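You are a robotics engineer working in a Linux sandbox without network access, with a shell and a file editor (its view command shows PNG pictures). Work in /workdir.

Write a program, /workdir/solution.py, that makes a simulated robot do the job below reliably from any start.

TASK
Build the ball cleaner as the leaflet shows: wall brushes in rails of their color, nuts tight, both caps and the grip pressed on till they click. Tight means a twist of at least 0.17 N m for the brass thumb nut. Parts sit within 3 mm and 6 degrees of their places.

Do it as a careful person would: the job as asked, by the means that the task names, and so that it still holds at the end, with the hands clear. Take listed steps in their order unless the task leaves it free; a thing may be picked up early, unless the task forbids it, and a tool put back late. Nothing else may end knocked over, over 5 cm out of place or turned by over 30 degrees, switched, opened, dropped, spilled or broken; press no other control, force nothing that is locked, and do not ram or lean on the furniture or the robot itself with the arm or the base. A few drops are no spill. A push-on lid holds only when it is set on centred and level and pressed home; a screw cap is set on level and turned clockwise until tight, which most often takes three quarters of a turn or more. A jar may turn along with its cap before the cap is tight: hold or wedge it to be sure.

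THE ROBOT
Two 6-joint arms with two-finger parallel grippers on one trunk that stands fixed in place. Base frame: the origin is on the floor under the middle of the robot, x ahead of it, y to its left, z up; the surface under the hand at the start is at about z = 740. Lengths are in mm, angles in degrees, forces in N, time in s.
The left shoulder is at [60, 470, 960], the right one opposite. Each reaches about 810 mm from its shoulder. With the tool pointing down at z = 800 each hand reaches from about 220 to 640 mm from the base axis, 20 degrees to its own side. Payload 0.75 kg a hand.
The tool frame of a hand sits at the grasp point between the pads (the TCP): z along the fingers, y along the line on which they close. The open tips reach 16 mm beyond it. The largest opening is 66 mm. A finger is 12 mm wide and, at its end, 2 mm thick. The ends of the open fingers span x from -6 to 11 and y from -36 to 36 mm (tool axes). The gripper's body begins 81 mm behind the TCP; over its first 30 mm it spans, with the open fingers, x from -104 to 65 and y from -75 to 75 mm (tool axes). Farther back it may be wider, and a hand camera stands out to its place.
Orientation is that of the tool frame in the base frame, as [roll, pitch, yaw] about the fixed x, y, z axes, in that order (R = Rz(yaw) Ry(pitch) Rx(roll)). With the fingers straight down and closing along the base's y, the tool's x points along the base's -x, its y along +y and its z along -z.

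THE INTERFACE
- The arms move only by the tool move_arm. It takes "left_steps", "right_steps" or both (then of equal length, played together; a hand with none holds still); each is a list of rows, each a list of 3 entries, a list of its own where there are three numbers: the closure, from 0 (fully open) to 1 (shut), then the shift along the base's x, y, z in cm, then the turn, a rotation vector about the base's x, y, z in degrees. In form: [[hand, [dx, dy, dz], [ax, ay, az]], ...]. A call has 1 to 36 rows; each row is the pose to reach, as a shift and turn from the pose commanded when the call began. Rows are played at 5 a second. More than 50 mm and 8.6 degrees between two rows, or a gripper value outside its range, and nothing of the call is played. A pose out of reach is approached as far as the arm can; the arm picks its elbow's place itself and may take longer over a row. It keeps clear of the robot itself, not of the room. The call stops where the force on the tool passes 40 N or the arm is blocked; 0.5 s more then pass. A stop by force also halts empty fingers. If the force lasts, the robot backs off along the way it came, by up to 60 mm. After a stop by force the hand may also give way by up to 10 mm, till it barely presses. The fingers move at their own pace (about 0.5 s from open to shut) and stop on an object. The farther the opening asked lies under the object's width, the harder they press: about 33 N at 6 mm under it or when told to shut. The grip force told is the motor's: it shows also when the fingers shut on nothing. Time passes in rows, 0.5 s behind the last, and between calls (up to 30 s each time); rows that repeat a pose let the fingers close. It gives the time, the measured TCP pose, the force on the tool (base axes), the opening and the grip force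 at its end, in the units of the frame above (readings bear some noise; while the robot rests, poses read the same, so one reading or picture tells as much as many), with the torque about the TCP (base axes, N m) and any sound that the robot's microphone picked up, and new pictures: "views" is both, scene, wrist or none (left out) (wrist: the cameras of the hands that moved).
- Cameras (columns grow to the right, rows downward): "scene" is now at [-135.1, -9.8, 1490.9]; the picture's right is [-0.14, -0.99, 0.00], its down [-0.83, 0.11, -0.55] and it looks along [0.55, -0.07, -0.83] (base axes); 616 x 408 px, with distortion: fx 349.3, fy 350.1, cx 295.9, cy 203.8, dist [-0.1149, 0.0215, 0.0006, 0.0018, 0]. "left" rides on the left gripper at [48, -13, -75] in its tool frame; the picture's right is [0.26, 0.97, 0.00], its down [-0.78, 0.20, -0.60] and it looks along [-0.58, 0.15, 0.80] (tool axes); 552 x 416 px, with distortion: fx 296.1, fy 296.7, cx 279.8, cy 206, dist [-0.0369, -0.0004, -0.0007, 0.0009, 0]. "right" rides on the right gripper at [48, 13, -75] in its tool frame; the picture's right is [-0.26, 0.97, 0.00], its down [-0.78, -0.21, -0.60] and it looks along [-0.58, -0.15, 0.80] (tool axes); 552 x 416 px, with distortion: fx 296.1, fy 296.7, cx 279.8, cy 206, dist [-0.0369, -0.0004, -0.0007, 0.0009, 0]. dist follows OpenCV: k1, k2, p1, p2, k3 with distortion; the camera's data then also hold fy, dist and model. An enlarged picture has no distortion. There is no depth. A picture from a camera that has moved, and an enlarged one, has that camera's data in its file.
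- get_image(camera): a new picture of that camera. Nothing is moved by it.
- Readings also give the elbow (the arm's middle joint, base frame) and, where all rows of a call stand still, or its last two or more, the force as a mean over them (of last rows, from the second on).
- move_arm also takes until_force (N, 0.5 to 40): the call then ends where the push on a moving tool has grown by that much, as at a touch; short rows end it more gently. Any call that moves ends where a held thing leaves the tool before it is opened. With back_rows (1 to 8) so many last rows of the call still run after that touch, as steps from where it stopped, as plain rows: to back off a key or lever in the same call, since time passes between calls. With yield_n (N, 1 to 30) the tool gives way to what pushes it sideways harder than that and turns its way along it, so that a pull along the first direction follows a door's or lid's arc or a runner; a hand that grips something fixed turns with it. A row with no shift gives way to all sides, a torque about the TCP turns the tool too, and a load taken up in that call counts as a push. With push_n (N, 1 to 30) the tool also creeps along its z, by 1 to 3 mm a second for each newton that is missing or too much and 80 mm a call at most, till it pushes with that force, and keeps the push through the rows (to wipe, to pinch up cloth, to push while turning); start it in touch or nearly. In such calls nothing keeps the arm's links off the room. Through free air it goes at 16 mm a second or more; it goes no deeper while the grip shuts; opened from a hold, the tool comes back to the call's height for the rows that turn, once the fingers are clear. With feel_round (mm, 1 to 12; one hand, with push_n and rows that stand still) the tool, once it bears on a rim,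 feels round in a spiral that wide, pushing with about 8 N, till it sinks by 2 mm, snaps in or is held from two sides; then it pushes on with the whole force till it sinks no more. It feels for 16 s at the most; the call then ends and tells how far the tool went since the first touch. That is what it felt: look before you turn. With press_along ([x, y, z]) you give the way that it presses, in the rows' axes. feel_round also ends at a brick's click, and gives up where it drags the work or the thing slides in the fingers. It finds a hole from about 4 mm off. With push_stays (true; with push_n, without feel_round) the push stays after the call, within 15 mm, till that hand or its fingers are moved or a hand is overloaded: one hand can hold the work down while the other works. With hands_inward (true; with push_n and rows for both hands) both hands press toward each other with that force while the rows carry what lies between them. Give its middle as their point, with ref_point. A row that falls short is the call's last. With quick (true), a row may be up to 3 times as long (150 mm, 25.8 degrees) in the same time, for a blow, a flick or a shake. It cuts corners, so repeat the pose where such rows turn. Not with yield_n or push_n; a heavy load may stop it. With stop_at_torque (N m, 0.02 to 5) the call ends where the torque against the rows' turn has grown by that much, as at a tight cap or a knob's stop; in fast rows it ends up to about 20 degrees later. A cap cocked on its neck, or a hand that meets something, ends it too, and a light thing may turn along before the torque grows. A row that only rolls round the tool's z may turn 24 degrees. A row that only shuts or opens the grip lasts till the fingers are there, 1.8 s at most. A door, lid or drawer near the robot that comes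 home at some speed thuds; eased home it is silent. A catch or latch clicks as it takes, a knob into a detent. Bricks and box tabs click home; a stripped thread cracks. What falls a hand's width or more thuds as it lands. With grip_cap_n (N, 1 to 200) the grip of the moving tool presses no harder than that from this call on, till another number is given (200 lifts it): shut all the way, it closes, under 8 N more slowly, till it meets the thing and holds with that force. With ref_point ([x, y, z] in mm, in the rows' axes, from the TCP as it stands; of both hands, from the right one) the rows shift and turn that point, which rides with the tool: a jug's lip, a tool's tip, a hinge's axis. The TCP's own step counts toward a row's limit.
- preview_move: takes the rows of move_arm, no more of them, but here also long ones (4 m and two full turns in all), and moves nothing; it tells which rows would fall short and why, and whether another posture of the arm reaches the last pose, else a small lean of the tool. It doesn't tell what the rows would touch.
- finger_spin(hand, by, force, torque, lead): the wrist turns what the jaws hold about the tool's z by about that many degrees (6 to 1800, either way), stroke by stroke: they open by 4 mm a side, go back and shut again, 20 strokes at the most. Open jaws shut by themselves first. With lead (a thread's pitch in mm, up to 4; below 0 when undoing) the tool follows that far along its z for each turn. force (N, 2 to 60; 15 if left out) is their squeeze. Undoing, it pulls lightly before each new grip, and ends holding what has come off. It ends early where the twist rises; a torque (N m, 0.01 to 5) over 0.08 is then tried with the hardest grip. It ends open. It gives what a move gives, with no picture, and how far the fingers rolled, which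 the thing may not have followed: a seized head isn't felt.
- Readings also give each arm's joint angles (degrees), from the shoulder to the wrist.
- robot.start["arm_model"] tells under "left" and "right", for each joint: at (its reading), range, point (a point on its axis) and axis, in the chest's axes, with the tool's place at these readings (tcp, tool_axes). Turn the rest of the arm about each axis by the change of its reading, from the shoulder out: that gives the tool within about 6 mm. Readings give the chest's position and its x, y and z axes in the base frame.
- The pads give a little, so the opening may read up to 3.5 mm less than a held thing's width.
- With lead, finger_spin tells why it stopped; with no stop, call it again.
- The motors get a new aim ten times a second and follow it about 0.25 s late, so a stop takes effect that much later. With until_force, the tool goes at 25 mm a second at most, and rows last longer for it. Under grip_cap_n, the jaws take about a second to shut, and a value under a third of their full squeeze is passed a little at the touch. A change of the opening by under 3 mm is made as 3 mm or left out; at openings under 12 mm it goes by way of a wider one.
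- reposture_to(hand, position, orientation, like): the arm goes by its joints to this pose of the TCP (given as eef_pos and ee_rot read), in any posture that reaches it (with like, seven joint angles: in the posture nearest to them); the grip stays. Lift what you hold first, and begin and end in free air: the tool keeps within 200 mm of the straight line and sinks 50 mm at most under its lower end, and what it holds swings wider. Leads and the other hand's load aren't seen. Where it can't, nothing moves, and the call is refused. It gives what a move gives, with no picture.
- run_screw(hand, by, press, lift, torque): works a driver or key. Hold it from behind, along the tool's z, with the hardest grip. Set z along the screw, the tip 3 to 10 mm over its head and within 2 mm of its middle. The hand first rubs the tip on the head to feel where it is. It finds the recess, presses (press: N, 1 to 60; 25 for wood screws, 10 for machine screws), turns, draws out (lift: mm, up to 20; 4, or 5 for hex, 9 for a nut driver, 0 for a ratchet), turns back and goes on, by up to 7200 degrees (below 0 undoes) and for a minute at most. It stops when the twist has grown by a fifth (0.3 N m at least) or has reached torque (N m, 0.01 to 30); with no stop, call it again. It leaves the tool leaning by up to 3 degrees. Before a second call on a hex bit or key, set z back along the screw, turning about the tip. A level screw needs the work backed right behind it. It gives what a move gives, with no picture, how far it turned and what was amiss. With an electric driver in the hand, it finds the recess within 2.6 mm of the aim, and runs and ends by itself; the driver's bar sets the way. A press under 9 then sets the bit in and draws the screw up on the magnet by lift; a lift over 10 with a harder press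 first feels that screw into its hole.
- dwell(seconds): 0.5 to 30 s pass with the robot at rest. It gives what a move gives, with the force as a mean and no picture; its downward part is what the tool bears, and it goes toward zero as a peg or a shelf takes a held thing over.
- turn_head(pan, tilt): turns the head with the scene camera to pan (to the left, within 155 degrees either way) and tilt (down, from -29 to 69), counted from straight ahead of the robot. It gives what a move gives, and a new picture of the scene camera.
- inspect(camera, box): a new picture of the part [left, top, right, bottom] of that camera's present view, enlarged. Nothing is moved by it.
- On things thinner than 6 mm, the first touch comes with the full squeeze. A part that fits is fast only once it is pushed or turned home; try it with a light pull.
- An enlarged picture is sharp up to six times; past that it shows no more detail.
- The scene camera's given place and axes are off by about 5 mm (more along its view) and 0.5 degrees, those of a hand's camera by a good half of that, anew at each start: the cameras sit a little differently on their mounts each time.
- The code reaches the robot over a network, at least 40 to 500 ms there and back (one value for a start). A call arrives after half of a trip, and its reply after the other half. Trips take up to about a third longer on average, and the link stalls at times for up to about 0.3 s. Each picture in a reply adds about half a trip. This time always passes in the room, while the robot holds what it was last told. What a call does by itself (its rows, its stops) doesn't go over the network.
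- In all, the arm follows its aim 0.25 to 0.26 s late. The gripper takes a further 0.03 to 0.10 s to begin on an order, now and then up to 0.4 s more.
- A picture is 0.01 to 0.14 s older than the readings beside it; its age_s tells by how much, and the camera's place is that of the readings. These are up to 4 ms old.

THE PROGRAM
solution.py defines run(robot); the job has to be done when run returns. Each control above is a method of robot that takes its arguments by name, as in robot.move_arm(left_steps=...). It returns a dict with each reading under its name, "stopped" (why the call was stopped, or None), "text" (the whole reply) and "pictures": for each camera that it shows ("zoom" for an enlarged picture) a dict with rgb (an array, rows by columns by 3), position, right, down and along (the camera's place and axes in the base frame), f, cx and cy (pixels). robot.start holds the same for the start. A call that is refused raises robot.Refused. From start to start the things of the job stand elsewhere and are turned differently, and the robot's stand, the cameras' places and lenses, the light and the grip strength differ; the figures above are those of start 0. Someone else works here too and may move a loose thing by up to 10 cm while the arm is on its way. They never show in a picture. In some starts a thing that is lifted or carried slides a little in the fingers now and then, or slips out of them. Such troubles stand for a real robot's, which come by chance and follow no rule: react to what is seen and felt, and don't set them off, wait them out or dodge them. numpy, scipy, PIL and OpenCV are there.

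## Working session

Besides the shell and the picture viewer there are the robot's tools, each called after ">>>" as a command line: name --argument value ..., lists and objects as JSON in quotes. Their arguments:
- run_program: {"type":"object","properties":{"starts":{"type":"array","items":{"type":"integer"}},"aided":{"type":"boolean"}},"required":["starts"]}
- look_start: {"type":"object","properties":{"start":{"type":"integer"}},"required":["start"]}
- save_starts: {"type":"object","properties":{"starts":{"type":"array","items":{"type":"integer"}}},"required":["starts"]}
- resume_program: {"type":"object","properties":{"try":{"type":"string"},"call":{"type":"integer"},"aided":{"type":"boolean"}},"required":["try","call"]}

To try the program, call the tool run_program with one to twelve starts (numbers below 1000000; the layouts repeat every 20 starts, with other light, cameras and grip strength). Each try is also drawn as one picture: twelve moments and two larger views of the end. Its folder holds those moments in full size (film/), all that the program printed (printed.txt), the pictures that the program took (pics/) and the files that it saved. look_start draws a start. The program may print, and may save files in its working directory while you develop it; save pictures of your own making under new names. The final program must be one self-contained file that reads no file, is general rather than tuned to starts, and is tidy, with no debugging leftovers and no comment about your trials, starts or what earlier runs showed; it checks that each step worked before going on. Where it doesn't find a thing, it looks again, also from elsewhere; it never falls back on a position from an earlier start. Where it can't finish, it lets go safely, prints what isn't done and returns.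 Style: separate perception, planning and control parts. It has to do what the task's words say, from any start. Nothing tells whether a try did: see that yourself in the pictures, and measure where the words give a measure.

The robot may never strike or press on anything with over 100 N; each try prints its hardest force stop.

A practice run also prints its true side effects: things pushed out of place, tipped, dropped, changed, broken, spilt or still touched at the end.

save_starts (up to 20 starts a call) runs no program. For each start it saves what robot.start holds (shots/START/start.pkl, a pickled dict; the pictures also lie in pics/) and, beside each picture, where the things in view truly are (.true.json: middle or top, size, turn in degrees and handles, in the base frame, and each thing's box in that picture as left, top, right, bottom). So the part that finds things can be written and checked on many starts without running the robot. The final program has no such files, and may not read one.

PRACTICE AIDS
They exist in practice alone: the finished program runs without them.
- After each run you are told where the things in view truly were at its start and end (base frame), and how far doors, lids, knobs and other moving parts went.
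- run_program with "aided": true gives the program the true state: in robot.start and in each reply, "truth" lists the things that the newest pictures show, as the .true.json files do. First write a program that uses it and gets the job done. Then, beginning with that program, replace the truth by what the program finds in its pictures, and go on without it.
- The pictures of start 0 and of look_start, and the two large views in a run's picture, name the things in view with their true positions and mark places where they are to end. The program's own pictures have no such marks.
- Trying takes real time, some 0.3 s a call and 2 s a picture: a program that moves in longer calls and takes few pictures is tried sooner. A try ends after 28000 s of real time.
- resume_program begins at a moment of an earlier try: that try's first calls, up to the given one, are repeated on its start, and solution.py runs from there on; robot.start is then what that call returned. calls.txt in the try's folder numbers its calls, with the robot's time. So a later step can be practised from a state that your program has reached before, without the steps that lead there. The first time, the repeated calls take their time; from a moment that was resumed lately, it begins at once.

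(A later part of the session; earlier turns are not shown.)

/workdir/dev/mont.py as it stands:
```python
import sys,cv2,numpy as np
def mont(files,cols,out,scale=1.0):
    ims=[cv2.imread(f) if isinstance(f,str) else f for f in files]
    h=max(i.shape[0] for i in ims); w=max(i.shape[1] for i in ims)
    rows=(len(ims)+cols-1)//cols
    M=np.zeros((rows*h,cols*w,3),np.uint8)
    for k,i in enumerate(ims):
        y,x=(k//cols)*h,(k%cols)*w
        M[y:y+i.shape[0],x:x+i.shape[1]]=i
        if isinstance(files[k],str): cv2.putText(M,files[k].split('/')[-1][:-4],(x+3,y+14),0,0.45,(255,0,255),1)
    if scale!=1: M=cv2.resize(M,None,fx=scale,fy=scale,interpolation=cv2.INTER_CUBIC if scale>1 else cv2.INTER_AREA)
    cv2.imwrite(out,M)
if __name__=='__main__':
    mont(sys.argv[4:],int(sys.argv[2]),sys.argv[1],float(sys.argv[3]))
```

```bash
cd /workdir && cat src/f_control.py
```

```text
# =============================================================================
# Control: moving two soft arms
# =============================================================================


class Arm:
    """One arm: its readings, its estimated tool and camera, and the aim that its motors hold.

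    A joint sags from its aim and rests anywhere within a friction band, so the aim has to lead it.
    Each move also scatters a little, so where the aim lies is learnt over several moves.
    """

    BAND = np.array([0.27, 0.58, 0.33, 0.09, 0.07, 0.25])
    SCATTER = 0.12
    SAG = np.array([0, 0.23, 0.2, 1.3, 1.3, 0]) / 100
    STIFFNESS = np.array([1.35, 3.9, 3.8, 0.8, 1.0, 0.25])
    READ_STIFFNESS = np.array([1.5, 2.0, 2.0, 0.45, 0.45, 0.25])
    REACH = 588.0

    def __init__(self, side, start, belief):
        self.side, self.sign = side, 1 if side == "left" else -1
        chest = pose(start["chest position"], np.transpose(start["chest axes"]))
        self.chain = Chain(start["arm_model"][side], chest)
        self.shoulder = self.chain.points[1]
        self.linkage = Linkage(belief, self.chain, self.chain.rest)
        self.read(start)
        self.tool = Frame(belief, self.linkage, np.eye(4), spread(1.5, 1.5, 2, 0.5, 0.5, 0.5))
        mount = inverse(self.reading) @ Picture(start["pictures"][side]).read
        self.camera = Frame(belief, self.tool, mount, spread(3, 3, 3, 0.4, 0.4, 0.4))
        self.opening = self.width
        self.lose_aim()

    def read(self, reply):
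        def value(name):
            return np.array(reply[f"{self.side}_{name}"], float)

        self.reading = pose(value("eef_pos"), Rotation.from_euler("xyz", value("ee_rot"), True).as_matrix())
        self.force, self.torque = value("force"), value("torque")
        self.width, self.squeeze = float(value("grip_width")), float(value("gripper_force"))
        rounded_joints = value("joint angles")[Chain.JOINTS]
        joints = self.chain.solve(self.reading, rounded_joints)
        self.joints = rounded_joints if joints is None else joints
        self.linkage.read(self.joints)

    def lose_aim(self):
        """Guesses the aim anew after the robot has changed it by itself."""
        self.aim, self.unsure = self.joints + self.slack(), np.full(6, 0.4 ** 2)

    def learn_aim(self, moved, lead):
        """Takes in a free move: each joint that slid trails the aim by its lead."""
        slid = (np.abs(moved) > 0.1) & (np.abs(lead) > 0.01)
        slack = np.where(slid, lead, np.clip(self.aim - self.joints, -self.BAND, self.BAND))
        self.unsure = self.unsure + (0.02 + 0.01 * np.linalg.norm(moved[:5])) ** 2
        gain = self.unsure / (self.unsure + self.SCATTER ** 2)
        self.aim = self.aim + gain * (self.joints + slack - self.aim)
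        self.unsure *= 1 - gain * slid

    def tool_at(self, joints):
        return self.chain.links(self.linkage.true_joints(joints))[0] @ self.tool.local

    def stretch(self, goal):
        """How far the wrist is from the shoulder with the tool at this pose."""
        return np.linalg.norm(apply(goal, (0, 0, -200)) - self.shoulder)

    def posture(self, goal, near=None):
        """Joint readings that put the tool truly at this pose, or None."""
        joints = self.linkage.solve(goal @ inverse(self.tool.local), self.chain.guess(goal) if near is None else near)
        if near is None and joints is not None:
            joints[5] = wrap(joints[5])
        low, high = self.chain.limits.T
        margin = 1 if near is None else -1
        return joints if joints is not None and np.all((joints > low + margin) & (joints < high - margin)) else None

    def line(self, goal, start=None, partly=False):
        """Postures along a straight way of the tool from a posture to a pose, or `partly` as far as it goes."""
        way = [self.joints if start is None else start]
        first = self.tool_at(way[0])
        twist = pose_twist(inverse(first) @ goal)
        count = int(max(np.linalg.norm(twist[:3]) / 12, np.linalg.norm(twist[3:]) / 8)) + 1
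        for share in np.arange(1, count + 1) / count:
            joints = self.posture(first @ twist_pose(share * twist), way[-1])
            if joints is None and not partly:
                raise Mishap(f"the {self.side} arm cannot reach {goal[:3, 3].round()}")
            way.append(way[-1] if joints is None else joints)
        return way

    def effort(self, way, speed):
        """How many rows each stretch of a way needs at a speed in mm for each row."""
        tools = [self.chain.links(joints)[0] for joints in way]
        steps = np.array([pose_twist(inverse(a) @ b) for a, b in zip(tools, tools[1:])])
        return np.maximum(np.linalg.norm(steps[:, :3], axis=1) / speed,
                          np.linalg.norm(steps[:, 3:], axis=1) / min(7.0, speed / 2.5)) + 1e-6

    def paced(self, way, speed):
        """One posture for each row, starting and ending gently."""
        rows = np.r_[0, np.cumsum(self.effort(way, speed))]
        count = int(np.ceil(rows[-1] + 1.5))
        paces = np.minimum(1, np.minimum(np.arange(count) + 1, np.arange(count)[::-1] + 0.5) / 2)
        marks = np.cumsum(paces) / paces.sum() * rows[-1]
        return np.column_stack([np.interp(marks, rows, column) for column in np.transpose(way)])

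    def leading(self, postures):
        """The aims that draw the joints through these postures against their friction."""
        aims, lead, resting = [], np.zeros(6), self.joints
        for joints in postures:
            moving = np.abs(joints - resting) > 0.05
            lead = np.where(moving, np.sign(joints - resting) * self.BAND, lead)
            resting = np.where(moving, joints, resting)
            aims.append(joints + lead)
        return aims

    def straining(self, force):
        """How far the aim must lie beyond the joints to push with a force."""
        tool, points, axes = self.chain.links(self.joints)
        bend = np.cross(axes, tool[:3, 3] - points) @ force / 1000 / self.STIFFNESS
        return bend + np.clip(bend, -self.BAND, self.BAND)

    def slack(self):
        """How far the aim lies from the joints, as the force reading tells."""
        points, axes = self.chain.links(self.joints)[1:]
        torques = np.r_[np.cross(axes, points[4] - points)[:3] @ self.force / 1000, axes[3:] @ self.torque]
        return -torques / self.READ_STIFFNESS

    def rows(self, aims):
        """The aims as rows of move_arm."""
        start, *tools = (self.chain.links(aim - self.SAG * self.chain.levers(aim))[0] for aim in [self.aim, *aims])
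        return [[float(np.clip(1 - self.opening / OPEN, 0, 1)), ((tool - start)[:3, 3] / 10).tolist(),
                 turn_vector(tool[:3, :3] @ start[:3, :3].T).tolist()] for tool in tools]

    def lumps(self):
        """The arm and the hand as lumps that can hide things, with their poses."""
        points = self.chain.links(self.joints)[1]
        cube = np.array(np.meshgrid(*[(-1, 1)] * 3)).reshape(3, -1).T
        limbs = [(Wedge(np.vstack([points[a] + 38 * cube, points[b] + 38 * cube])), np.eye(4))
                 for a, b in ((1, 2), (2, 4))]
        return limbs + [(lump, self.tool.pose) for lump in PALM]


class Body:
    """The robot's controls; every reply updates both arms and the count of parts that clicked home."""

    def __init__(self, robot, belief):
        self.robot = robot
        self.left, self.right = self.arms = [Arm(side, robot.start, belief) for side in ("left", "right")]
        self.clicks = 0

    def call(self, control, **arguments):
        reply = getattr(self.robot, control)(**arguments)
        if "left_eef_pos" in reply:
            for arm in self.arms:
                arm.read(reply)
        heard = str(reply.get("heard"))
        self.clicks += heard.count("snap") + heard.count("click") - heard.count("pop")
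        return reply

    def play(self, tracks, **limits):
        """Plays a list of aims for each arm; returns why they were stopped, or None."""
        length = max(len(aims) for aims in tracks.values())
        tracks = {arm: list(aims) + [aims[-1]] * (length - len(aims)) for arm, aims in tracks.items()}
        first, stopped = 0, None
        while first < length and not stopped:
            last = min(length, first + 36)
            while any(np.abs(aims[last - 1] - arm.aim)[[0, 5]].sum() > 160 for arm, aims in tracks.items()):
                last -= 1
            reply = self.call("move_arm", **{f"{arm.side}_steps": arm.rows(aims[first:last])
                                             for arm, aims in tracks.items()}, **limits)
            stopped = reply["stopped"] or ("out of reach" if "out of reach" in reply["text"] else None)
            for arm, aims in tracks.items():
                arm.aim = aims[last - 1]
                if stopped:
                    arm.lose_aim()
            first = last
        return stopped

    def follow(self, ways, speed, free=True):
        """Draws the arms along ways of postures, through `free` air or not; returns why they were stopped."""
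        tracks = {arm: arm.leading(arm.paced(way, speed)) for arm, way in ways.items()}
        before = {arm: arm.joints for arm in ways}
        stopped = self.play(tracks)
        if free and not stopped:
            for arm, way in ways.items():
                arm.learn_aim(arm.joints - before[arm], tracks[arm][-1] - way[-1])
        return stopped

    def strain(self, arm, aim):
        """Eases the aim of an arm that bears on something to a new one."""
        return self.play({arm: [*np.linspace(arm.aim, aim, 5)[1:], aim]})

    def grip(self, arm, opening):
        """Opens or shuts a hand that stands still."""
        arm.opening = min(opening, OPEN)
        self.play({arm: [arm.aim] * 3})
```

```bash
cd /workdir && cat src/g_skills.py src/h_job.py
```

```text
# =============================================================================
# Control: moves that are guided by pictures
# =============================================================================

# Sideways offsets at which a part is tried on its seat, one after another.
PROBES = [(0, 0)] * 3 + [polar(0.6 + 0.08 * i, 137.5 * i) for i in range(15)]
PRESS_FORCES = (10, 17, 23, 28, 33)
NUT_TORQUE = 0.25
NEAREST_AIM = 222.0


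class Skills:
    """Carrying, taking, setting in, pressing and screwing, on top of the arms and the scene."""

    def __init__(self, body, scene):
        self.body, self.scene = body, scene

    def held(self, arm):
        return next((thing for thing in self.scene.things if thing.parent is arm.tool), None)

    def holder(self, part):
        return next((arm for arm in self.body.arms if part.parent is arm.tool), None)

    def outline(self, arm):
        """Points of the fingertips and of what they hold, in the tool's frame."""
        tips = np.array([(3, side * (arm.width / 2 + 3), 17) for side in (-1, 1)])
        part = self.held(arm)
        return tips if part is None else np.vstack([tips, apply(inverse(arm.tool.pose), part.corners)])

    def raised(self, arm, goal, lowest):
        """A pose over `goal` with all of the hand's load above a height, drawn in to stay in reach."""
        goal = lifted(goal, max(0, lowest - apply(goal, self.outline(arm))[:, 2].min()))
        while arm.stretch(goal) > arm.REACH:
            inward = (arm.shoulder - apply(goal, (0, 0, -200))) * (1, 1, 0)
            goal = pose(3 * inward / np.linalg.norm(inward)) @ goal
        return goal

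    def route(self, arm, goal):
        """Postures that take the hand up, over all that stands on its way, and down to a pose."""
        end = arm.posture(goal)
        if end is None:
            raise Mishap(f"the {arm.side} arm cannot reach {goal[:3, 3].round()}")
        swept = np.vstack([apply(arm.tool_at(joints), self.outline(arm))
                           for joints in np.linspace(arm.joints, end, 20)])
        top = self.scene.table.pose[2, 3]
        for thing in self.scene.things:
            corners = thing.corners
            near = np.all((swept > corners.min(0) - 45)[:, :2] & (swept < corners.max(0) + 45)[:, :2], axis=1)
            if near.any() and thing.parent is not arm.tool:
                top = max(top, corners[:, 2].max())
        rise = arm.line(self.raised(arm, arm.tool.pose, top + 22), partly=True)
        sink = arm.line(self.raised(arm, goal, top + 22), end, partly=True)[::-1]
        return rise + list(np.linspace(rise[-1], sink[0], 16)[1:-1]) + sink

    def parking(self, arms):
        """Ways to the side of the table for those of some arms that are not there."""
        goals = {arm: hand_pose((340, arm.sign * 540, 960)) for arm in arms}
        return {arm: self.route(arm, goal) for arm, goal in goals.items()
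                if np.linalg.norm((arm.tool.pose - goal)[:3, 3]) > 60}

    def move(self, ways, speed=32, free=True):
        """Follows ways, and checks that nothing stopped the arms and that they still hold their loads."""
        stopped = self.body.follow(ways, speed, free) if ways else None
        for arm in ways:
            part = self.held(arm)
            if part is not None and arm.width < part.grasp.width - 6:
                part.parent = None
                raise Mishap(f"the {part.name} slipped out of the fingers")
        if stopped:
            raise Mishap(f"a move was stopped: {stopped}")

    def park(self):
        self.move(self.parking(self.body.arms))

    def travel(self, arm, goal):
        """Takes a hand to a pose, with the other one out of its way."""
        ways = self.parking([other for other in self.body.arms if other is not arm])
        if arm.sign * goal[1, 3] < 120:
            self.move(ways)
            ways = {}
        self.move({arm: self.route(arm, goal), **ways})

    def settle(self, arm, goal, within=1.0, tries=3):
        """Goes straight to a pose and trims until the fingertips and their load are there within some mm."""
        points = self.outline(arm)
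        for _ in range(tries):
            miss = apply(goal, points) - apply(arm.tool.pose, points)
            if np.linalg.norm(miss * (1, 1, 0.4), axis=1).max() < within:
                return
            self.move({arm: arm.line(goal)}, 12)
            if (arm.tool.pose - goal)[2, 3] > 3 and arm.force[2] > 9:
                arm.lose_aim()
                raise Mishap("something is in the way")

    def rise(self, arm, height):
        self.move({arm: arm.line(self.raised(arm, lifted(arm.tool.pose, height), 0), partly=True)}, 12)

    def look(self, arm, *things):
        """Measures things, and first what they stand on; large loads are seen from the head as well."""
        shots, load = [self.scene.hand_shot(arm)], self.held(arm)
        if load in things and np.ptp(load.corners, axis=0).max() > 140:
            shots.append(self.scene.zoom(np.vstack([thing.corners for thing in things])))
        riders = [rider for rider in self.scene.things if rider.parent in things and rider.parent.name == "rotor"]
        order = list(dict.fromkeys([thing.root for thing in things] + riders + list(things)))
        seen = [{thing: self.scene.measure(shot, thing) for thing in order} for shot in shots]
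        if not any(view[things[-1]] for view in seen) and any(view[things[-1]] is False for view in seen):
            raise Mishap(f"the {things[-1].name} is not where it was")

    def approach(self, arm, thing, grasp, opening):
        """Brings the fingers just over a thing, looking at it on the way."""
        arm.opening = opening
        above = min(thing.model.high[2] - grasp.spot[2], 14) + 12
        self.travel(arm, lifted(thing.pose @ grasp.tool, above + 25))
        self.look(arm, thing)
        self.settle(arm, lifted(thing.pose @ grasp.tool, above), 1.5)
        self.look(arm, thing)

    def pinch(self, arm, thing, grasp):
        """Shuts the fingers on a thing."""
        self.approach(arm, thing, grasp, grasp.opening)
        self.settle(arm, thing.pose @ grasp.tool, 1.2)
        self.body.grip(arm, 0)
        thing.root.loosen(standing(1.5, 0.5))
        thing.grasp = grasp
        if abs(arm.width + 1.3 - grasp.width) > 4:
            raise Mishap(f"the fingers missed the {thing.name}")

    def take(self, arm, part, grasp):
        """Takes a part and lifts it straight up, off what holds it."""
        self.pinch(arm, part, grasp)
        part.ride_on(arm.tool)
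        to_part = adjoint(grasp.frame)
        part.doubt, part.fast = to_part @ spread(3, 0.3, 3, 1, 6, 2) @ to_part.T, False
        part.loosen(to_part @ spread(0.7, 3, 0.7, 3, 1.5, 3 if grasp.flat else 1) @ to_part.T)
        off = pose_twist(inverse(grasp.frame) @ grasp.tool @ part.local @ grasp.frame)
        fixed = [1, 3, 5] if grasp.flat else [1, 3]
        part.constrain(adjoint(inverse(grasp.frame))[fixed], -off[fixed], [0.25, 0.7, 1.0][:len(fixed)])
        arm.unsure += 0.15 ** 2
        self.rise(arm, 28)
        self.look(arm, part)

    def lower(self, arm, part, place, aside=(0, 0)):
        """Lowers a held part in short steps, so that it never bears hard on anything; returns its height."""
        lowest = place.leave - 3
        while True:
            height = max(place.height_of(part) - 7, lowest)
            self.move({arm: arm.line(place.tool_for(part, height, aside))}, 5, free=False)
            if place.height_of(part) > height + 2.2 or height == lowest:
                return place.height_of(part)

    def insert(self, arm, part, place):
        """Brings a held part over its seat and down into it; where it catches, it is lifted and tried anew."""
        self.travel(arm, place.tool_for(part, place.entry + 22))
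        part.loosen(0.03 * part.doubt)
        self.look(arm, place.base, part)
        height = place.entry
        for count, aside in enumerate(PROBES):
            if count % 3 == 0:
                self.move({arm: arm.line(place.tool_for(part, height + 6))}, 12)
                part.loosen(0.03 * part.doubt if count else 0)
                self.look(arm, place.base, part)
            self.move({arm: arm.line(place.tool_for(part, height + 2.5, aside))}, 12)
            height = min(self.lower(arm, part, place, aside), place.entry + 3)
            if height < place.leave + 2.5:
                return
        raise Mishap(f"the {part.name} does not go in")

    def set_down(self, arm, part, place):
        """Stands a held part on the table."""
        self.travel(arm, place.tool_for(part, 25))
        self.look(arm, part)
        self.settle(arm, place.tool_for(part, 7), 1.5)
        self.lower(arm, part, place)
        self.release(arm, part, place)
        part.doubt = standing(4, 3 if part.period else 0.01)

    def back_off(self, arm, thing):
        """Opens the fingers round a thing, rises clear of it and looks at it."""
        self.body.grip(arm, thing.grasp.width + 8)
        self.rise(arm, min(thing.model.high[2] - thing.grasp.spot[2], 20) + 25)
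        self.look(arm, thing)

    def release(self, arm, part, place):
        """Lets go of a part at a place, and measures how it sits."""
        yaw = 2 if part.period else 0.01
        part.put(place.base, place.seat, spread(0.7, 0.7, 2, 1, 1, yaw))
        part.doubt = spread(2, 2, 4 + place.leave / 2, 3, 3, 2.5 * yaw)
        part.root.loosen(standing(0.7, 0.3))
        self.back_off(arm, part)
        part.doubt = spread(0.5, 0.5, 0.5, 2, 2, 4 * yaw)

    def press(self, arm, part, poke):
        """Pushes on the top of a part with shut fingers, harder and harder, until it clicks."""
        clicks = self.body.clicks
        self.approach(arm, part, poke, 0)
        touch = part.pose @ poke.tool
        self.settle(arm, lifted(touch, 4), 0.8)
        self.move({arm: arm.line(lifted(touch, -2))}, 5, free=False)
        for force in PRESS_FORCES:
            posture = arm.line(lifted(touch, (arm.tool.pose - touch)[2, 3]))[-1]
            if self.body.clicks > clicks or self.body.strain(arm, posture + arm.straining((0, 0, -force))):
                break
        self.body.strain(arm, arm.joints)
        part.loosen(spread(0.5, 0.5, 3, 1, 1, 0.01))
        part.root.loosen(standing(0.7, 0.3))
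        self.rise(arm, 25)

    def screw(self, arm):
        """Runs a pinched nut down its stud; tells whether it got tight."""
        for _ in range(5):
            reply = self.body.call("finger_spin", hand=arm.side, by=1080, force=15, torque=NUT_TORQUE, lead=1.0)
            arm.lose_aim()
            arm.opening = arm.width
            if reply["stopped"] or "tight" in reply["text"] or "twist" in reply["text"]:
                return True
        return False

    def draw(self, arm, tool):
        """Draws what the fingers pinch to a pose, leading it by as much as it lags, and lets the arm go slack."""
        lag = np.zeros(6)
        for _ in range(4):
            aims = [joints + lag for joints in arm.paced(arm.line(tool), 12)]
            aims = [aim for aim in aims if arm.chain.links(aim)[0][0, 3] > NEAREST_AIM]
            if not aims or self.body.play({arm: aims}) or np.linalg.norm((arm.tool.pose - tool)[:2, 3]) < 5:
                break
            lag = 0.9 * (arm.aim - arm.joints)
        self.body.strain(arm, arm.joints)

    def drag(self, arm, tub, grasp, goal):
        """Slides the tub over the table."""
        self.pinch(arm, tub, grasp)
        self.draw(arm, goal @ grasp.tool)
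        moved = inverse(tub.parent.pose) @ arm.tool.pose @ inverse(grasp.tool)
        tub.put(tub.parent, upright(*moved[:2, 3], 0, yaw_of(moved)), standing(8, 6))
        self.back_off(arm, tub)


# =============================================================================
# The job: the leaflet's steps, each checked and tried again where needed
# =============================================================================

HEAD_ANGLES = [(0, 46), (14, 54), (-14, 54), (0, 38)]


class Job:
    TRIES = 6

    def __init__(self, robot):
        belief = Belief()
        self.body = Body(robot, belief)
        self.scene = Scene(self.body, belief)
        self.planner = Planner(self.body.arms, self.scene)
        self.skills = Skills(self.body, self.scene)
        self.fitted = []

    def look_round(self, suspects=()):
        """Finds the kit with the arms out of the way, from more sides as long as something is missing."""
        self.skills.park()
        for pan, tilt in HEAD_ANGLES:
            self.scene.turn_head(pan, tilt)
            self.scene.survey(suspects)
            if not self.scene.missing:
                return

    def recover(self, thing):
        """Gets the hands clear after a mishap, and makes sure where a thing is."""
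        for arm in self.body.arms:
            if not self.skills.held(arm) and arm.opening < arm.width - 1:
                self.body.grip(arm, arm.width + 10)
        self.look_round([thing])

    def persist(self, action, thing, *arguments):
        """Does something with a thing, and tries it again after a mishap."""
        mishap = None
        for _ in range(self.TRIES):
            try:
                if mishap or not thing.parent:
                    self.recover(thing)
                if not thing.parent:
                    raise Halt(f"the {thing.name} is nowhere to be seen")
                return action(thing, *arguments)
            except Mishap as trouble:
                print(f"Trouble: {trouble}.")
                mishap = trouble
        raise Halt(mishap)

    def fetch(self, tub):
        """Draws the tub to the workplace: by its wall, and the last bit by its post."""
        goal = self.scene.table.pose @ WORKPLACE
        if np.linalg.norm((tub.pose - goal)[:2, 3]) > 80:
            arm, grasp = self.planner.hold(tub, TUB_BY_WALL)
            self.skills.drag(arm, tub, grasp, goal)
        for _ in range(2):
            if np.linalg.norm((tub.pose - goal)[:2, 3]) > 12:
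                arm, grasp = self.planner.hold(tub, TUB_BY_POST)
                self.skills.drag(arm, tub, grasp, pose(goal[:3, 3], tub.pose[:3, :3]))

    def carry(self, part, step):
        """Takes a part to its seat, or to a stop on the way there."""
        arm = self.skills.holder(part)
        if arm is None:
            arm, grasp = self.planner.pick(part, step)
            self.skills.take(arm, part, grasp)
        place = self.planner.place(arm, part, step)
        if place.base is self.scene.table:
            self.skills.set_down(arm, part, place)
            return
        self.skills.insert(arm, part, place)
        if step.finish == "screwed":
            part.fast = self.skills.screw(arm)
        self.skills.release(arm, part, place)

    def press_home(self, part):
        """Presses a part on, and any other one that has come off meanwhile; tells whether all clicked."""
        pressed = [part] + [other for other, step in self.fitted if step.finish == "pressed"][::-1]
        for target in pressed[:1] + pressed:
            if self.body.clicks < len(pressed):
                arm, poke = self.planner.hold(target, pokes(target))
                self.skills.press(arm, target, poke)
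        return self.body.clicks >= len(pressed)

    def fit(self, part, step):
        """Does what is still to do for a step."""
        for _ in range(3):
            if not self.planner.sits(part, step):
                self.carry(part, step)
        if not self.planner.sits(part, step):
            raise Mishap(f"the {part.name} does not sit right")
        if step.finish == "pressed":
            if not self.press_home(part):
                raise Mishap(f"the {part.name} does not click")
            part.put(part.parent, step.seats[0], spread(0.5, 0.5, 1, 1, 1, 0.01))
            part.fast = True

    def do(self, step):
        spare = [part for part in self.scene.kit
                 if part.name == step.part and all(part is not other for other, _ in self.fitted)]
        part = max(spare, key=lambda part: part.pose[0, 3] if part.parent else 0)
        self.persist(self.fit, part, step)
        self.fitted.append((part, step))

    def prepare(self):
        for arm in self.body.arms:
            self.scene.calibrate(arm, Picture(self.body.robot.start["pictures"][arm.side]))
        self.look_round()
        self.persist(self.fetch, self.scene.tub)

    def build(self):
        self.prepare()
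        for step in LEAFLET:
            self.do(step)
        self.skills.park()


def run(robot):
    Job(robot).build()
```

```bash
cd /workdir && cat dev/harness.py dev/common.py dev/x8.py dev/off.py dev/replay.py dev/ed.py
```

```text
# ---- development harness ----
import pickle, os, sys, time as _time, json, traceback
np.set_printoptions(precision=2, suppress=True, linewidth=170)
LOG = []
CAP = [1e9]
class TimeUp(Exception): pass
class Recorder:
    def __init__(s, robot):
        s._r = robot; s.start = robot.start; s.Refused = robot.Refused; s.n = 0; s.time = robot.start.get('time'); s.truth = robot.start.get('truth')
    def __getattr__(s, name):
        def f(**kw):
            if s.time > CAP[0]: raise TimeUp()
            r = getattr(s._r, name)(**kw); s.n += 1; s.time = r.get('time', s.time); s.truth = r.get('truth', s.truth)
            LOG.append(dict(n=s.n, name=name, args=kw, reply={k: ({c: {a: b for a, b in p.items() if a != 'rgb'} for c, p in v.items()} if k == 'pictures' else v) for k, v in r.items()}))
            extra = [l for l in r['text'].splitlines() if not l.startswith(('time', 'left_', 'right_', 'chest', 'head', 'left joints', 'right joints', 'stops so far'))]
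            if name not in ('inspect', 'get_image', 'turn_head') and (extra or r['stopped']): say('   >>', name, r['stopped'], '||', ' | '.join(extra)[:700])
            return r
        return f
REC = None
_out = []
def say(*a):
    _out.append(f"[{REC.n} {REC.time}] " + ' '.join(str(x) for x in a))
def overlay(pic, members, T, bl, col, im=None, scale=2):
    if im is None: im = cv2.resize(np.ascontiguousarray(pic.rgb[:, :, ::-1]), None, fx=scale, fy=scale, interpolation=cv2.INTER_CUBIC)
    o = Outline(pic, members, T, bl, limit=1500)
    if len(o):
        for u, v in pic.project(apply(T, o.points)):
            cv2.circle(im, (int(((u + .5) * scale - .5) * 4), int(((v + .5) * scale - .5) * 4)), 4, col, -1, cv2.LINE_AA, 2)
    return im
_match = Scene.match
_ims = {}
FITS = []
def match(self, shot, frame, members, blockers, least, doubt=None):
    t0 = _time.process_time()
    prior = frame.seen_from(shot.camera)[0]
    f = _match(self, shot, frame, members, blockers, least, doubt)
    name = getattr(frame, 'name', 'fingers'); cam = 'scene' if shot.camera is self.head else [a.side for a in self.body.arms if a.camera is shot.camera][0]
    tw = pose_twist(inverse(prior) @ f.pose)
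    say(f"  fit {cam} {name}{'+' if len(members) > 1 else ''} share {f.share:.2f} n {f.count} twist {tw.round(1)} {_time.process_time() - t0:.1f}s", '' if f.share >= least else 'REJECTED')
    key = f"{REC.n:03d}_{cam}"
    im = overlay(shot.picture, members, f.pose, blockers, ((255, 0, 255) if len(members) > 1 else (0, 255, 255)) if f.share >= least else (0, 0, 255), _ims.get(key))
    _ims.clear(); _ims[key] = im
    cv2.imwrite(f"o_{key}.jpg", im, [cv2.IMWRITE_JPEG_QUALITY, 88])
    FITS.append(dict(n=REC.n, cam=cam, name=name, pose=f.pose, cov=f.cov, share=f.share, joints={a.side: a.joints for a in self.body.arms}, aim={a.side: a.aim for a in self.body.arms}, width={a.side: a.width for a in self.body.arms}, world=frame.pose, campose=shot.camera.pose, group=len(members)))
    return f
Scene.match = match
def truth_pose(t):
    yaw = t['yaw'] + 90; c = np.array(t['centre'], float); n = t['name']
    name = {'ball cleaner tub': 'tub', 'round floor brush': 'floor brush', 'paddle rotor': 'rotor', 'teal bushing': 'bushing', 'ball cleaner lid': 'lid', 'crank arm': 'crank', 'brass thumb nut': 'nut', 'green port cap': 'port cap', 'black shaft cap': 'shaft cap', 'red crank grip': 'grip'}.get(n, n)
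    if 'grip' in n: name = 'grip'
    if name not in KINDS: return None, None
    m = KINDS[name].model; mid = (m.low + m.high) / 2
    if name == 'rotor': mid = np.array([-10.2, 0, 44])
    T = upright(0, 0, 0, yaw); T[:3, 3] = c - apply(T, mid)
    return name, T
def dev_run(robot, main):
    global REC
    REC = Recorder(robot)
    try: main(REC)
    except TimeUp: say('TIME UP')
    except BaseException as e:
        say('EXC', traceback.format_exc()[-1500:]); print(traceback.format_exc()[-600:])
    finally:
        pickle.dump(dict(log=LOG, fits=FITS, start={k: v for k, v in robot.start.items() if k != 'pictures'}), open('log.pkl', 'wb'))
        open('say.txt', 'w').write('\n'.join(_out) + '\n')
_follow = Body.follow
def follow(self, ways, speed, free=True):
    r = _follow(self, ways, speed, free)
    for a, w in ways.items():
        say(f"move {a.side[0]} by {(a.tool_at(w[-1]) - a.tool_at(w[0]))[:3,3].round(1)} off {(a.tool.pose - a.tool_at(w[-1]))[:3,3].round(1)} Fz {a.force[2]} w {a.width}" + ('' if free else ' C'))
    return r
Body.follow = follow
_grip = Body.grip
def grip(self, a, opening):
    _grip(self, a, opening); say('grip', a.side, a.opening, '->', a.width, a.squeeze, a.force)
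Body.grip = grip
_strain = Body.strain
def strain(self, a, aim):
    r = _strain(self, a, aim); say('  strain', a.tool.pose[:3, 3].round(1), 'F', a.force, 'T', a.torque, 'w', a.width, 'clicks', self.clicks); return r
Body.strain = strain
def truths():
    out = []
    for t in REC.truth or []:
        n, T = truth_pose(t)
        if n: out.append((n, T, t))
    return out
def say_truth(scene, *names):
    T = truths(); tub = [p for n, p, _ in T if n == 'tub']
    for n, p, t in T:
        if n in names:
            q = inverse(tub[0]) @ p if tub and n != 'tub' else p
            if n == 'tub' or not tub or np.linalg.norm(q[:2, 3]) < 130: say('   TRUTH', n, q[:3, 3].round(1), round(yaw_of(q), 1), {k: v for k, v in t.items() if k not in ('name', 'centre', 'yaw', 'box', 'camera')})
_lower = Skills.lower
def lower(self, arm, part, place, aside=(0, 0)):
    say('  before lower', pose_twist(inverse(place.pose) @ part.pose).round(1), 'aside', np.round(aside, 1))
    h = _lower(self, arm, part, place, aside)
    say('  LOWERED', part.name, pose_twist(inverse(place.pose) @ part.pose).round(1), 'F', arm.force)
    return h
Skills.lower = lower
_pinch = Skills.pinch
def pinch(self, arm, part, grasp):
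    say('===== PINCH', part.name, arm.side, np.round(grasp.spot), grasp.yaw, grasp.lean, 'at', part.pose[:3, 3].round())
    _pinch(self, arm, part, grasp)
Skills.pinch = pinch
_take = Skills.take
def take(self, arm, part, grasp):
    _take(self, arm, part, grasp); say('  in hand', pose_twist(grasp.tool @ part.local).round(1))
Skills.take = take
_release = Skills.release
def release(self, arm, part, place):
    try: _release(self, arm, part, place)
    finally:
        say('  RELEASED', part.name, pose_twist(inverse(place.seat) @ part.local).round(1)); say_truth(self.scene, part.name, 'rotor' if place.base is not part.root else '')
Skills.release = release
_press = Skills.press
def press(self, arm, part, poke):
    say('===== PRESS', part.name, arm.side, poke.yaw, poke.lean, 'touch', (part.pose @ poke.tool)[:3, 3].round(1))
    _press(self, arm, part, poke)
Skills.press = press
_drag = Skills.drag
def drag(self, arm, tub, grasp, goal):
    _drag(self, arm, tub, grasp, goal); say('  DRAGGED', tub.pose[:3, 3].round(1), round(yaw_of(tub.pose), 1)); say_truth(self.scene, 'tub')
Skills.drag = drag
_survey = Scene.survey
def survey(self, suspects=()):
    t0 = _time.process_time(); _survey(self, suspects)
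    say('SURVEY', f'{_time.process_time() - t0:.0f}s', 'missing', [t.name for t in self.missing], '; '.join(f"{t.name} {t.pose[:3, 3].round()} {yaw_of(t.pose):.0f}" for t in self.things if not t.rides_on(self.tub)))
Scene.survey = survey
_mishap = Mishap.__init__
def mishap(self, *a):
    _mishap(self, *a); say('MISHAP', *a)
Mishap.__init__ = mishap
def checkpoint(name, job):
    body, scene = job.body, job.scene; ov = scene.overview; owners = scene.belief.owners
    snap = dict(n=REC.n + OFFSET, cov=scene.belief.cov, white=scene.white, overview={k: v for k, v in vars(ov).items() if k in ('focal', 'centre', 'dist', 'read', 'size')}, clicks=body.clicks,
        fitted=[owners.index(p) for p, _ in job.fitted],
        owners=[dict(kind=type(o).__name__, name=getattr(o, 'name', None), local=getattr(o, 'local', None), parent=owners.index(o.parent) if getattr(o, 'parent', None) else None, errors=getattr(o, 'errors', None),
                     extra={k: (tuple(v) if k == 'grasp' and v is not None else v) for k, v in vars(o).items() if k not in ('belief', 'parent', 'local', 'slot', 'name', 'model', 'period', 'chain', 'joints', 'errors', '_pose')}) for o in owners],
        arms=[dict(aim=a.aim, opening=a.opening, chain=dict(vars(a.chain))) for a in body.arms])
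    pickle.dump(snap, open(f'ck_{snap["n"]:03d}_{name.replace(" ", "_")}.pkl', 'wb'))
    say('CHECKPOINT', name, 'call', snap['n'])
_do = Job.do
def do(self, step):
    _do(self, step); checkpoint(step.part, self)
Job.do = do
OFFSET = 0
def restore(robot, path):
    global OFFSET
    snap = pickle.load(open(path, 'rb')); OFFSET = snap['n']
    st0 = pickle.load(open('/workdir/shots/0/start.pkl', 'rb'))
    robot.start = {**st0, **{k: v for k, v in robot.start.items() if k != 'pictures'}}
    job = Job(robot); body, scene = job.body, job.scene; belief = scene.belief
    for a, d in zip(body.arms, snap['arms']): vars(a.chain).update(d['chain']); a.read(robot.start); a.aim, a.opening = d['aim'], d['opening']; a.unsure = np.full(6, .02)
    for o, d in zip(belief.owners, snap['owners']):
        if d['kind'] == 'Linkage': o.errors = d['errors']; o._pose = None
        else:
            o.local = d['local']; o.parent = belief.owners[d['parent']] if d['parent'] is not None else None; vars(o).update(d['extra'])
            if getattr(o, 'grasp', None) is not None: o.grasp = Grasp(*o.grasp)
    belief.cov = snap['cov']; scene.white = snap['white']; scene.overview = Picture.__new__(Picture); vars(scene.overview).update(snap['overview'])
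    body.clicks = snap['clicks']; job.fitted = [(belief.owners[i], steps(belief.owners[i].name)[0]) for i in snap['fitted']]
    return job
def layout(robot):
    d = [np.abs(np.array(pickle.load(open(f'/workdir/shots/{i}/start.pkl', 'rb'))['left_eef_pos']) - robot.start['left_eef_pos']).sum() for i in range(20)]
    return int(np.argmin(d))
def steps(*names):
    return [next(s for s in LEAFLET if s.part == n) for n in names]
def finish(job):
    job.skills.park(); tub = job.scene.tub; job.scene.measure(job.scene.zoom(np.vstack([tub.corners, tub.corners + 50 * UP])), tub); say_truth(job.scene, *KIT)
def run(robot): dev_run(robot, main)
K = [0]
_insert = Skills.insert
def insert(self, arm, part, place):
    self.place = place; self.part = part
    if part.name in ('nut', 'grip', 'port cap', 'shaft cap'):
        keep = PROBES[:]; del PROBES[9:]
        try: _insert(self, arm, part, place._replace(leave=place.leave - 1))
        except Mishap as m:
            if 'does not go in' not in str(m): raise
            for i in range(6):
                off = inverse(place.pose) @ part.pose
                if np.linalg.norm(off[:2, 3]) < 0.7: break
                self.move({arm: arm.line(place.tool_for(part, off[2, 3] + 3))}, 12)
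                self.move({arm: arm.line(place.tool_for(part, off[2, 3] - 1))}, 5, free=False)
        finally: PROBES[:] = keep
        self.look(arm, place.base, part); say('  seen at', pose_twist(inverse(place.pose) @ part.pose).round(1)); say_truth(self.scene, part.name)
    else: _insert(self, arm, part, place)
Skills.insert = insert
def tell(self, arm, tag):
    say('  spun', tag, pose_twist(inverse(self.place.pose) @ self.part.pose).round(1), 'F', arm.force, 'T', arm.torque, 'w', arm.width, 'J7', arm.joints[5].round())
    self.scene.hand_shot(arm); say_truth(self.scene, 'nut')
def own(self, arm):
    s = np.sign(arm.chain.forward(arm.joints)[1][5, 5]); e = np.eye(6)[5]; step = 20
    for stroke in range(7):
        self.move({arm: arm.line(lifted(arm.tool.pose, -2))}, 5, free=False)
        for half in range(2):
            span = min(150, 155 - s * arm.aim[5])
            if span < 20: break
            try: stopped = self.body.play({arm: [arm.aim + e * s * a for a in np.linspace(0, span, int(span / step) + 2)[1:]]}, stop_at_torque=0.22)
            except self.body.robot.Refused as r: say('REFUSED', r); step = 8; continue
            tell(self, arm, f'own {stroke} {span:.0f} {stopped}')
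            if stopped:
                for more in (0.5, 0.5, 0.5):
                    self.body.play({arm: [arm.aim + e * s * more] * 4}); say('   more', arm.torque, arm.joints[5].round(2), arm.aim[5].round(2))
                return True
        self.body.strain(arm, arm.joints); self.body.grip(arm, 33)
        span = s * arm.aim[5] + 145
        self.body.play({arm: [arm.aim - e * s * a for a in np.linspace(0, span, int(span / step) + 2)[1:]]})
        self.body.grip(arm, 0)
        if arm.width < 15: return False
    return False
def screw(self, arm):
    if K[0] in (2, 3, 9): return own(self, arm)
    args = {0: dict(force=15, lead=1.0), 1: dict(force=15, lead=1.0), 4: dict(force=15), 5: dict(force=25, lead=1.25)}[K[0]]
    for i in range(5):
        reply = self.body.call("finger_spin", hand=arm.side, by=720, torque=NUT_TORQUE, **args)
        arm.lose_aim(); arm.opening = arm.width
        tell(self, arm, args)
        if reply["stopped"] or "tight" in reply["text"] or "twist" in reply["text"]: return True
    return False
Skills.screw = screw
Job.TRIES = 2
def main(robot):
    k = K[0] = layout(robot); job = Job(robot); say('layout', k); CAP[0] = 500
    job.prepare(); checkpoint('drag', job)
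    A = ['seal ring', 'lid', 'nut', 'port cap', 'nut']; B = ['floor brush', 'rotor', 'seal ring', 'lid', 'bushing', 'crank', 'shaft cap', 'grip']
    C = ['floor brush'] + ['red wall brush', 'blue wall brush'] * 2 + ['seal ring', 'lid', 'port cap']
    todo = A if k < 6 else B if k < 9 else ['seal ring', 'lid', 'port cap', 'nut', 'nut'] if k == 9 else C
    for step in steps(*todo):
        try: job.do(step)
        except Halt as h:
            say('HALT', h)
            if step.part not in ('nut', 'port cap', 'shaft cap') or any(job.skills.held(a) for a in job.body.arms): break
    finish(job)
import glob,json,pickle,time,sys,os
for f in sorted(glob.glob('/workdir/src/*.py')): exec(compile(open(f).read(),f,'exec'))
np.set_printoptions(precision=2,suppress=True,linewidth=170)
def load(f):
    j=json.load(open(f[:-4]+'.json')); j['rgb']=cv2.imread(f)[:,:,::-1].copy(); return Picture(j)
def camcov(Tcb,st,sr):
    A=adjoint(inverse(Tcb)); return A@spread(st,st,st,sr,sr,sr)@A.T
def draw(pic,items,scale=2,box=None,gamma=0.8):
    im=(255*(pic.rgb[:,:,::-1]/255.)**gamma).astype(np.uint8)
    x0,y0,x1,y1=box or (0,0,*pic.size)
    im=cv2.resize(im[y0:y1,x0:x1],None,fx=scale,fy=scale,interpolation=cv2.INTER_CUBIC)
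    for members,T,bl,col in items:
        o=Outline(pic,members,T,bl,limit=3000)
        for u,v in pic.project(apply(T,o.points)):
            cv2.circle(im,(int(((u-x0+.5)*scale-.5)*4),int(((v-y0+.5)*scale-.5)*4)),4,col,-1,cv2.LINE_AA,2)
    return im
LAY=[('board',upright(570,300,740)),('floor brush',upright(605,362,749)),('seal ring',upright(605,362,761)),('rotor',upright(478,300,749,60)),('bushing',upright(472,405,749))]+[(('red','blue')[i%2]+' wall brush',upright(465+70*i,185,749)) for i in range(4)]
RAY=[('board',upright(570,-280,740)),('lid',upright(605,-342,761)),('crank',upright(465,-245.5,749)),('port cap',upright(472,-168,749)),('shaft cap',upright(530,-218,749)),('grip',upright(470,-390,749))]+[('nut',upright(545+65*i,-155,749)) for i in range(3)]
exec(open('dev/off.py').read())
class Replay:
    """Replays a run's replies in order."""
    class Refused(Exception): pass
    def __init__(s, run):
        s.run = run; D = pickle.load(open(f'{run}/log.pkl', 'rb')); s.log = D['log']; s.i = 0
        s.files = sorted(f for f in glob.glob(f'{run}/pics/*.png') if not os.path.basename(f).startswith('000'))
        k = 0
        for e in s.log:
            for c, p in (e['reply'].get('pictures') or {}).items():
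                p['file'] = s.files[k]; k += 1
        s.start = dict(D['start']); s.start['pictures'] = {}
        for c in ('scene', 'left', 'right'):
            j = json.load(open(f'{run}/pics/000_{c}.json')); j['rgb'] = cv2.imread(f'{run}/pics/000_{c}.png')[:, :, ::-1].copy(); s.start['pictures'][c] = j
    def reply(s, i):
        r = s.log[i]['reply']
        for p in (r.get('pictures') or {}).values(): p['rgb'] = cv2.imread(p['file'])[:, :, ::-1].copy()
        return r
    def __getattr__(s, name):
        def f(**kw):
            assert s.log[s.i]['name'] == name, (s.i, name, s.log[s.i]['name']); s.i += 1
            return s.reply(s.i - 1)
        return f
def edit(p, *pairs):
    s=open(p).read()
    for a,b in pairs:
        assert s.count(a)==1,(p,a,s.count(a))
        s=s.replace(a,b)
    open(p,'w').write(s)
def between(p,a,b=None):
    s=open(p).read(); i=s.index(a); return s[i:s.index(b,i)] if b else s[i:]
```

```bash
cd /workdir && ls runs | tail -30 && ls start0 start0/pics && ls pics | head -30 && ls shots/0 shots/0/pics 2>/dev/null
```

```text
010_start4
010_start5
010_start6
010_start7
011_start0
011_start1
011_start2
011_start3
011_start4
011_start5
012_start0
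013_start4
014_start0
014_start1
014_start2
014_start3
014_start4
014_start5
015_start0
015_start1
015_start10
015_start11
015_start2
015_start3
015_start4
015_start5
015_start6
015_start7
015_start8
015_start9
start0:
pics

start0/pics:
000_left.json
000_left.png
000_right.json
000_right.png
000_scene.json
000_scene.png
shots/0:
pics
start.pkl

shots/0/pics:
000_left.json
000_left.png
000_left.true.json
000_right.json
000_right.png
000_right.true.json
000_scene.json
000_scene.png
000_scene.true.json
```

View /workdir/start0/pics/000_scene.png

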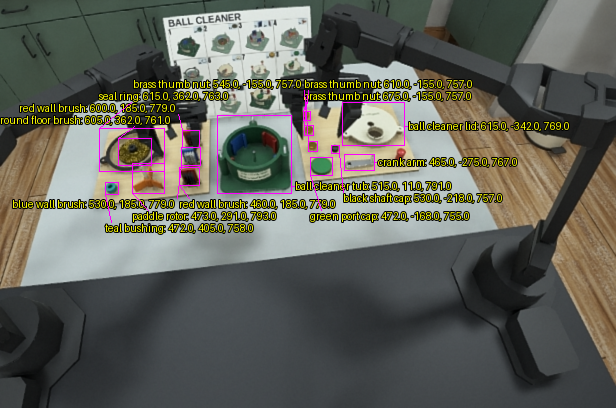

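```bash
cd /workdir && ls runs | head -20; ls runs/001_start0/pics | head -30; ls /tmp/*.png /tmp/*.jpg 2>/dev/null | head -60
```

```text
002_start0
003_start0
004_start0
005_start0
006_start0
006_start1
007_start0
007_start1
007_start2
007_start3
007_start4
007_start5
007_start6
007_start7
008_start0
008_start2
009_start0
009_start2
010_start0
010_start1
/tmp/a.png
/tmp/b.png
/tmp/c.png
/tmp/k7.png
/tmp/m.jpg
/tmp/m.png
/tmp/m1.jpg
/tmp/ov0.png
/tmp/ov1.png
/tmp/ov2.png
/tmp/ov3.png
/tmp/ov4.png
/tmp/ov5.png
/tmp/p.png
/tmp/t0.png
/tmp/t11.png
/tmp/t5.pngls: cannot access 'runs/001_start0/pics': No such file or directory
```

```bash
cd /workdir && ls runs/001_start0 runs/002_start0 runs/002_start0/pics 2>/dev/null | head -60; ls runs | head -3
```

```text
runs/002_start0:
calls.txt
film
film.png
pics
printed.txt
solution.py

runs/002_start0/pics:
000_left.json
000_left.png
000_right.json
000_right.png
000_scene.json
000_scene.png
001_scene.json
001_scene.png
002_zoom.json
002_zoom.png
003_zoom.json
003_zoom.png
004_zoom.json
004_zoom.png
005_zoom.json
005_zoom.png
006_zoom.json
006_zoom.png
002_start0
003_start0
004_start0
```

```bash
cd /workdir && python3 dev/mont.py /tmp/m.jpg 3 0.6 runs/002_start0/pics/00[1-6]_*.png && ls runs/003_start0/pics | head -40
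```

```text
000_left.json
000_left.png
000_right.json
000_right.png
000_scene.json
000_scene.png
004_scene.json
004_scene.png
005_zoom.json
005_zoom.png
006_zoom.json
006_zoom.png
007_zoom.json
007_zoom.png
008_zoom.json
008_zoom.png
009_zoom.json
009_zoom.png
010_zoom.json
010_zoom.png
011_zoom.json
011_zoom.png
012_zoom.json
012_zoom.png
013_zoom.json
013_zoom.png
014_zoom.json
014_zoom.png
015_left.json
015_left.png
017_left.json
017_left.png
```

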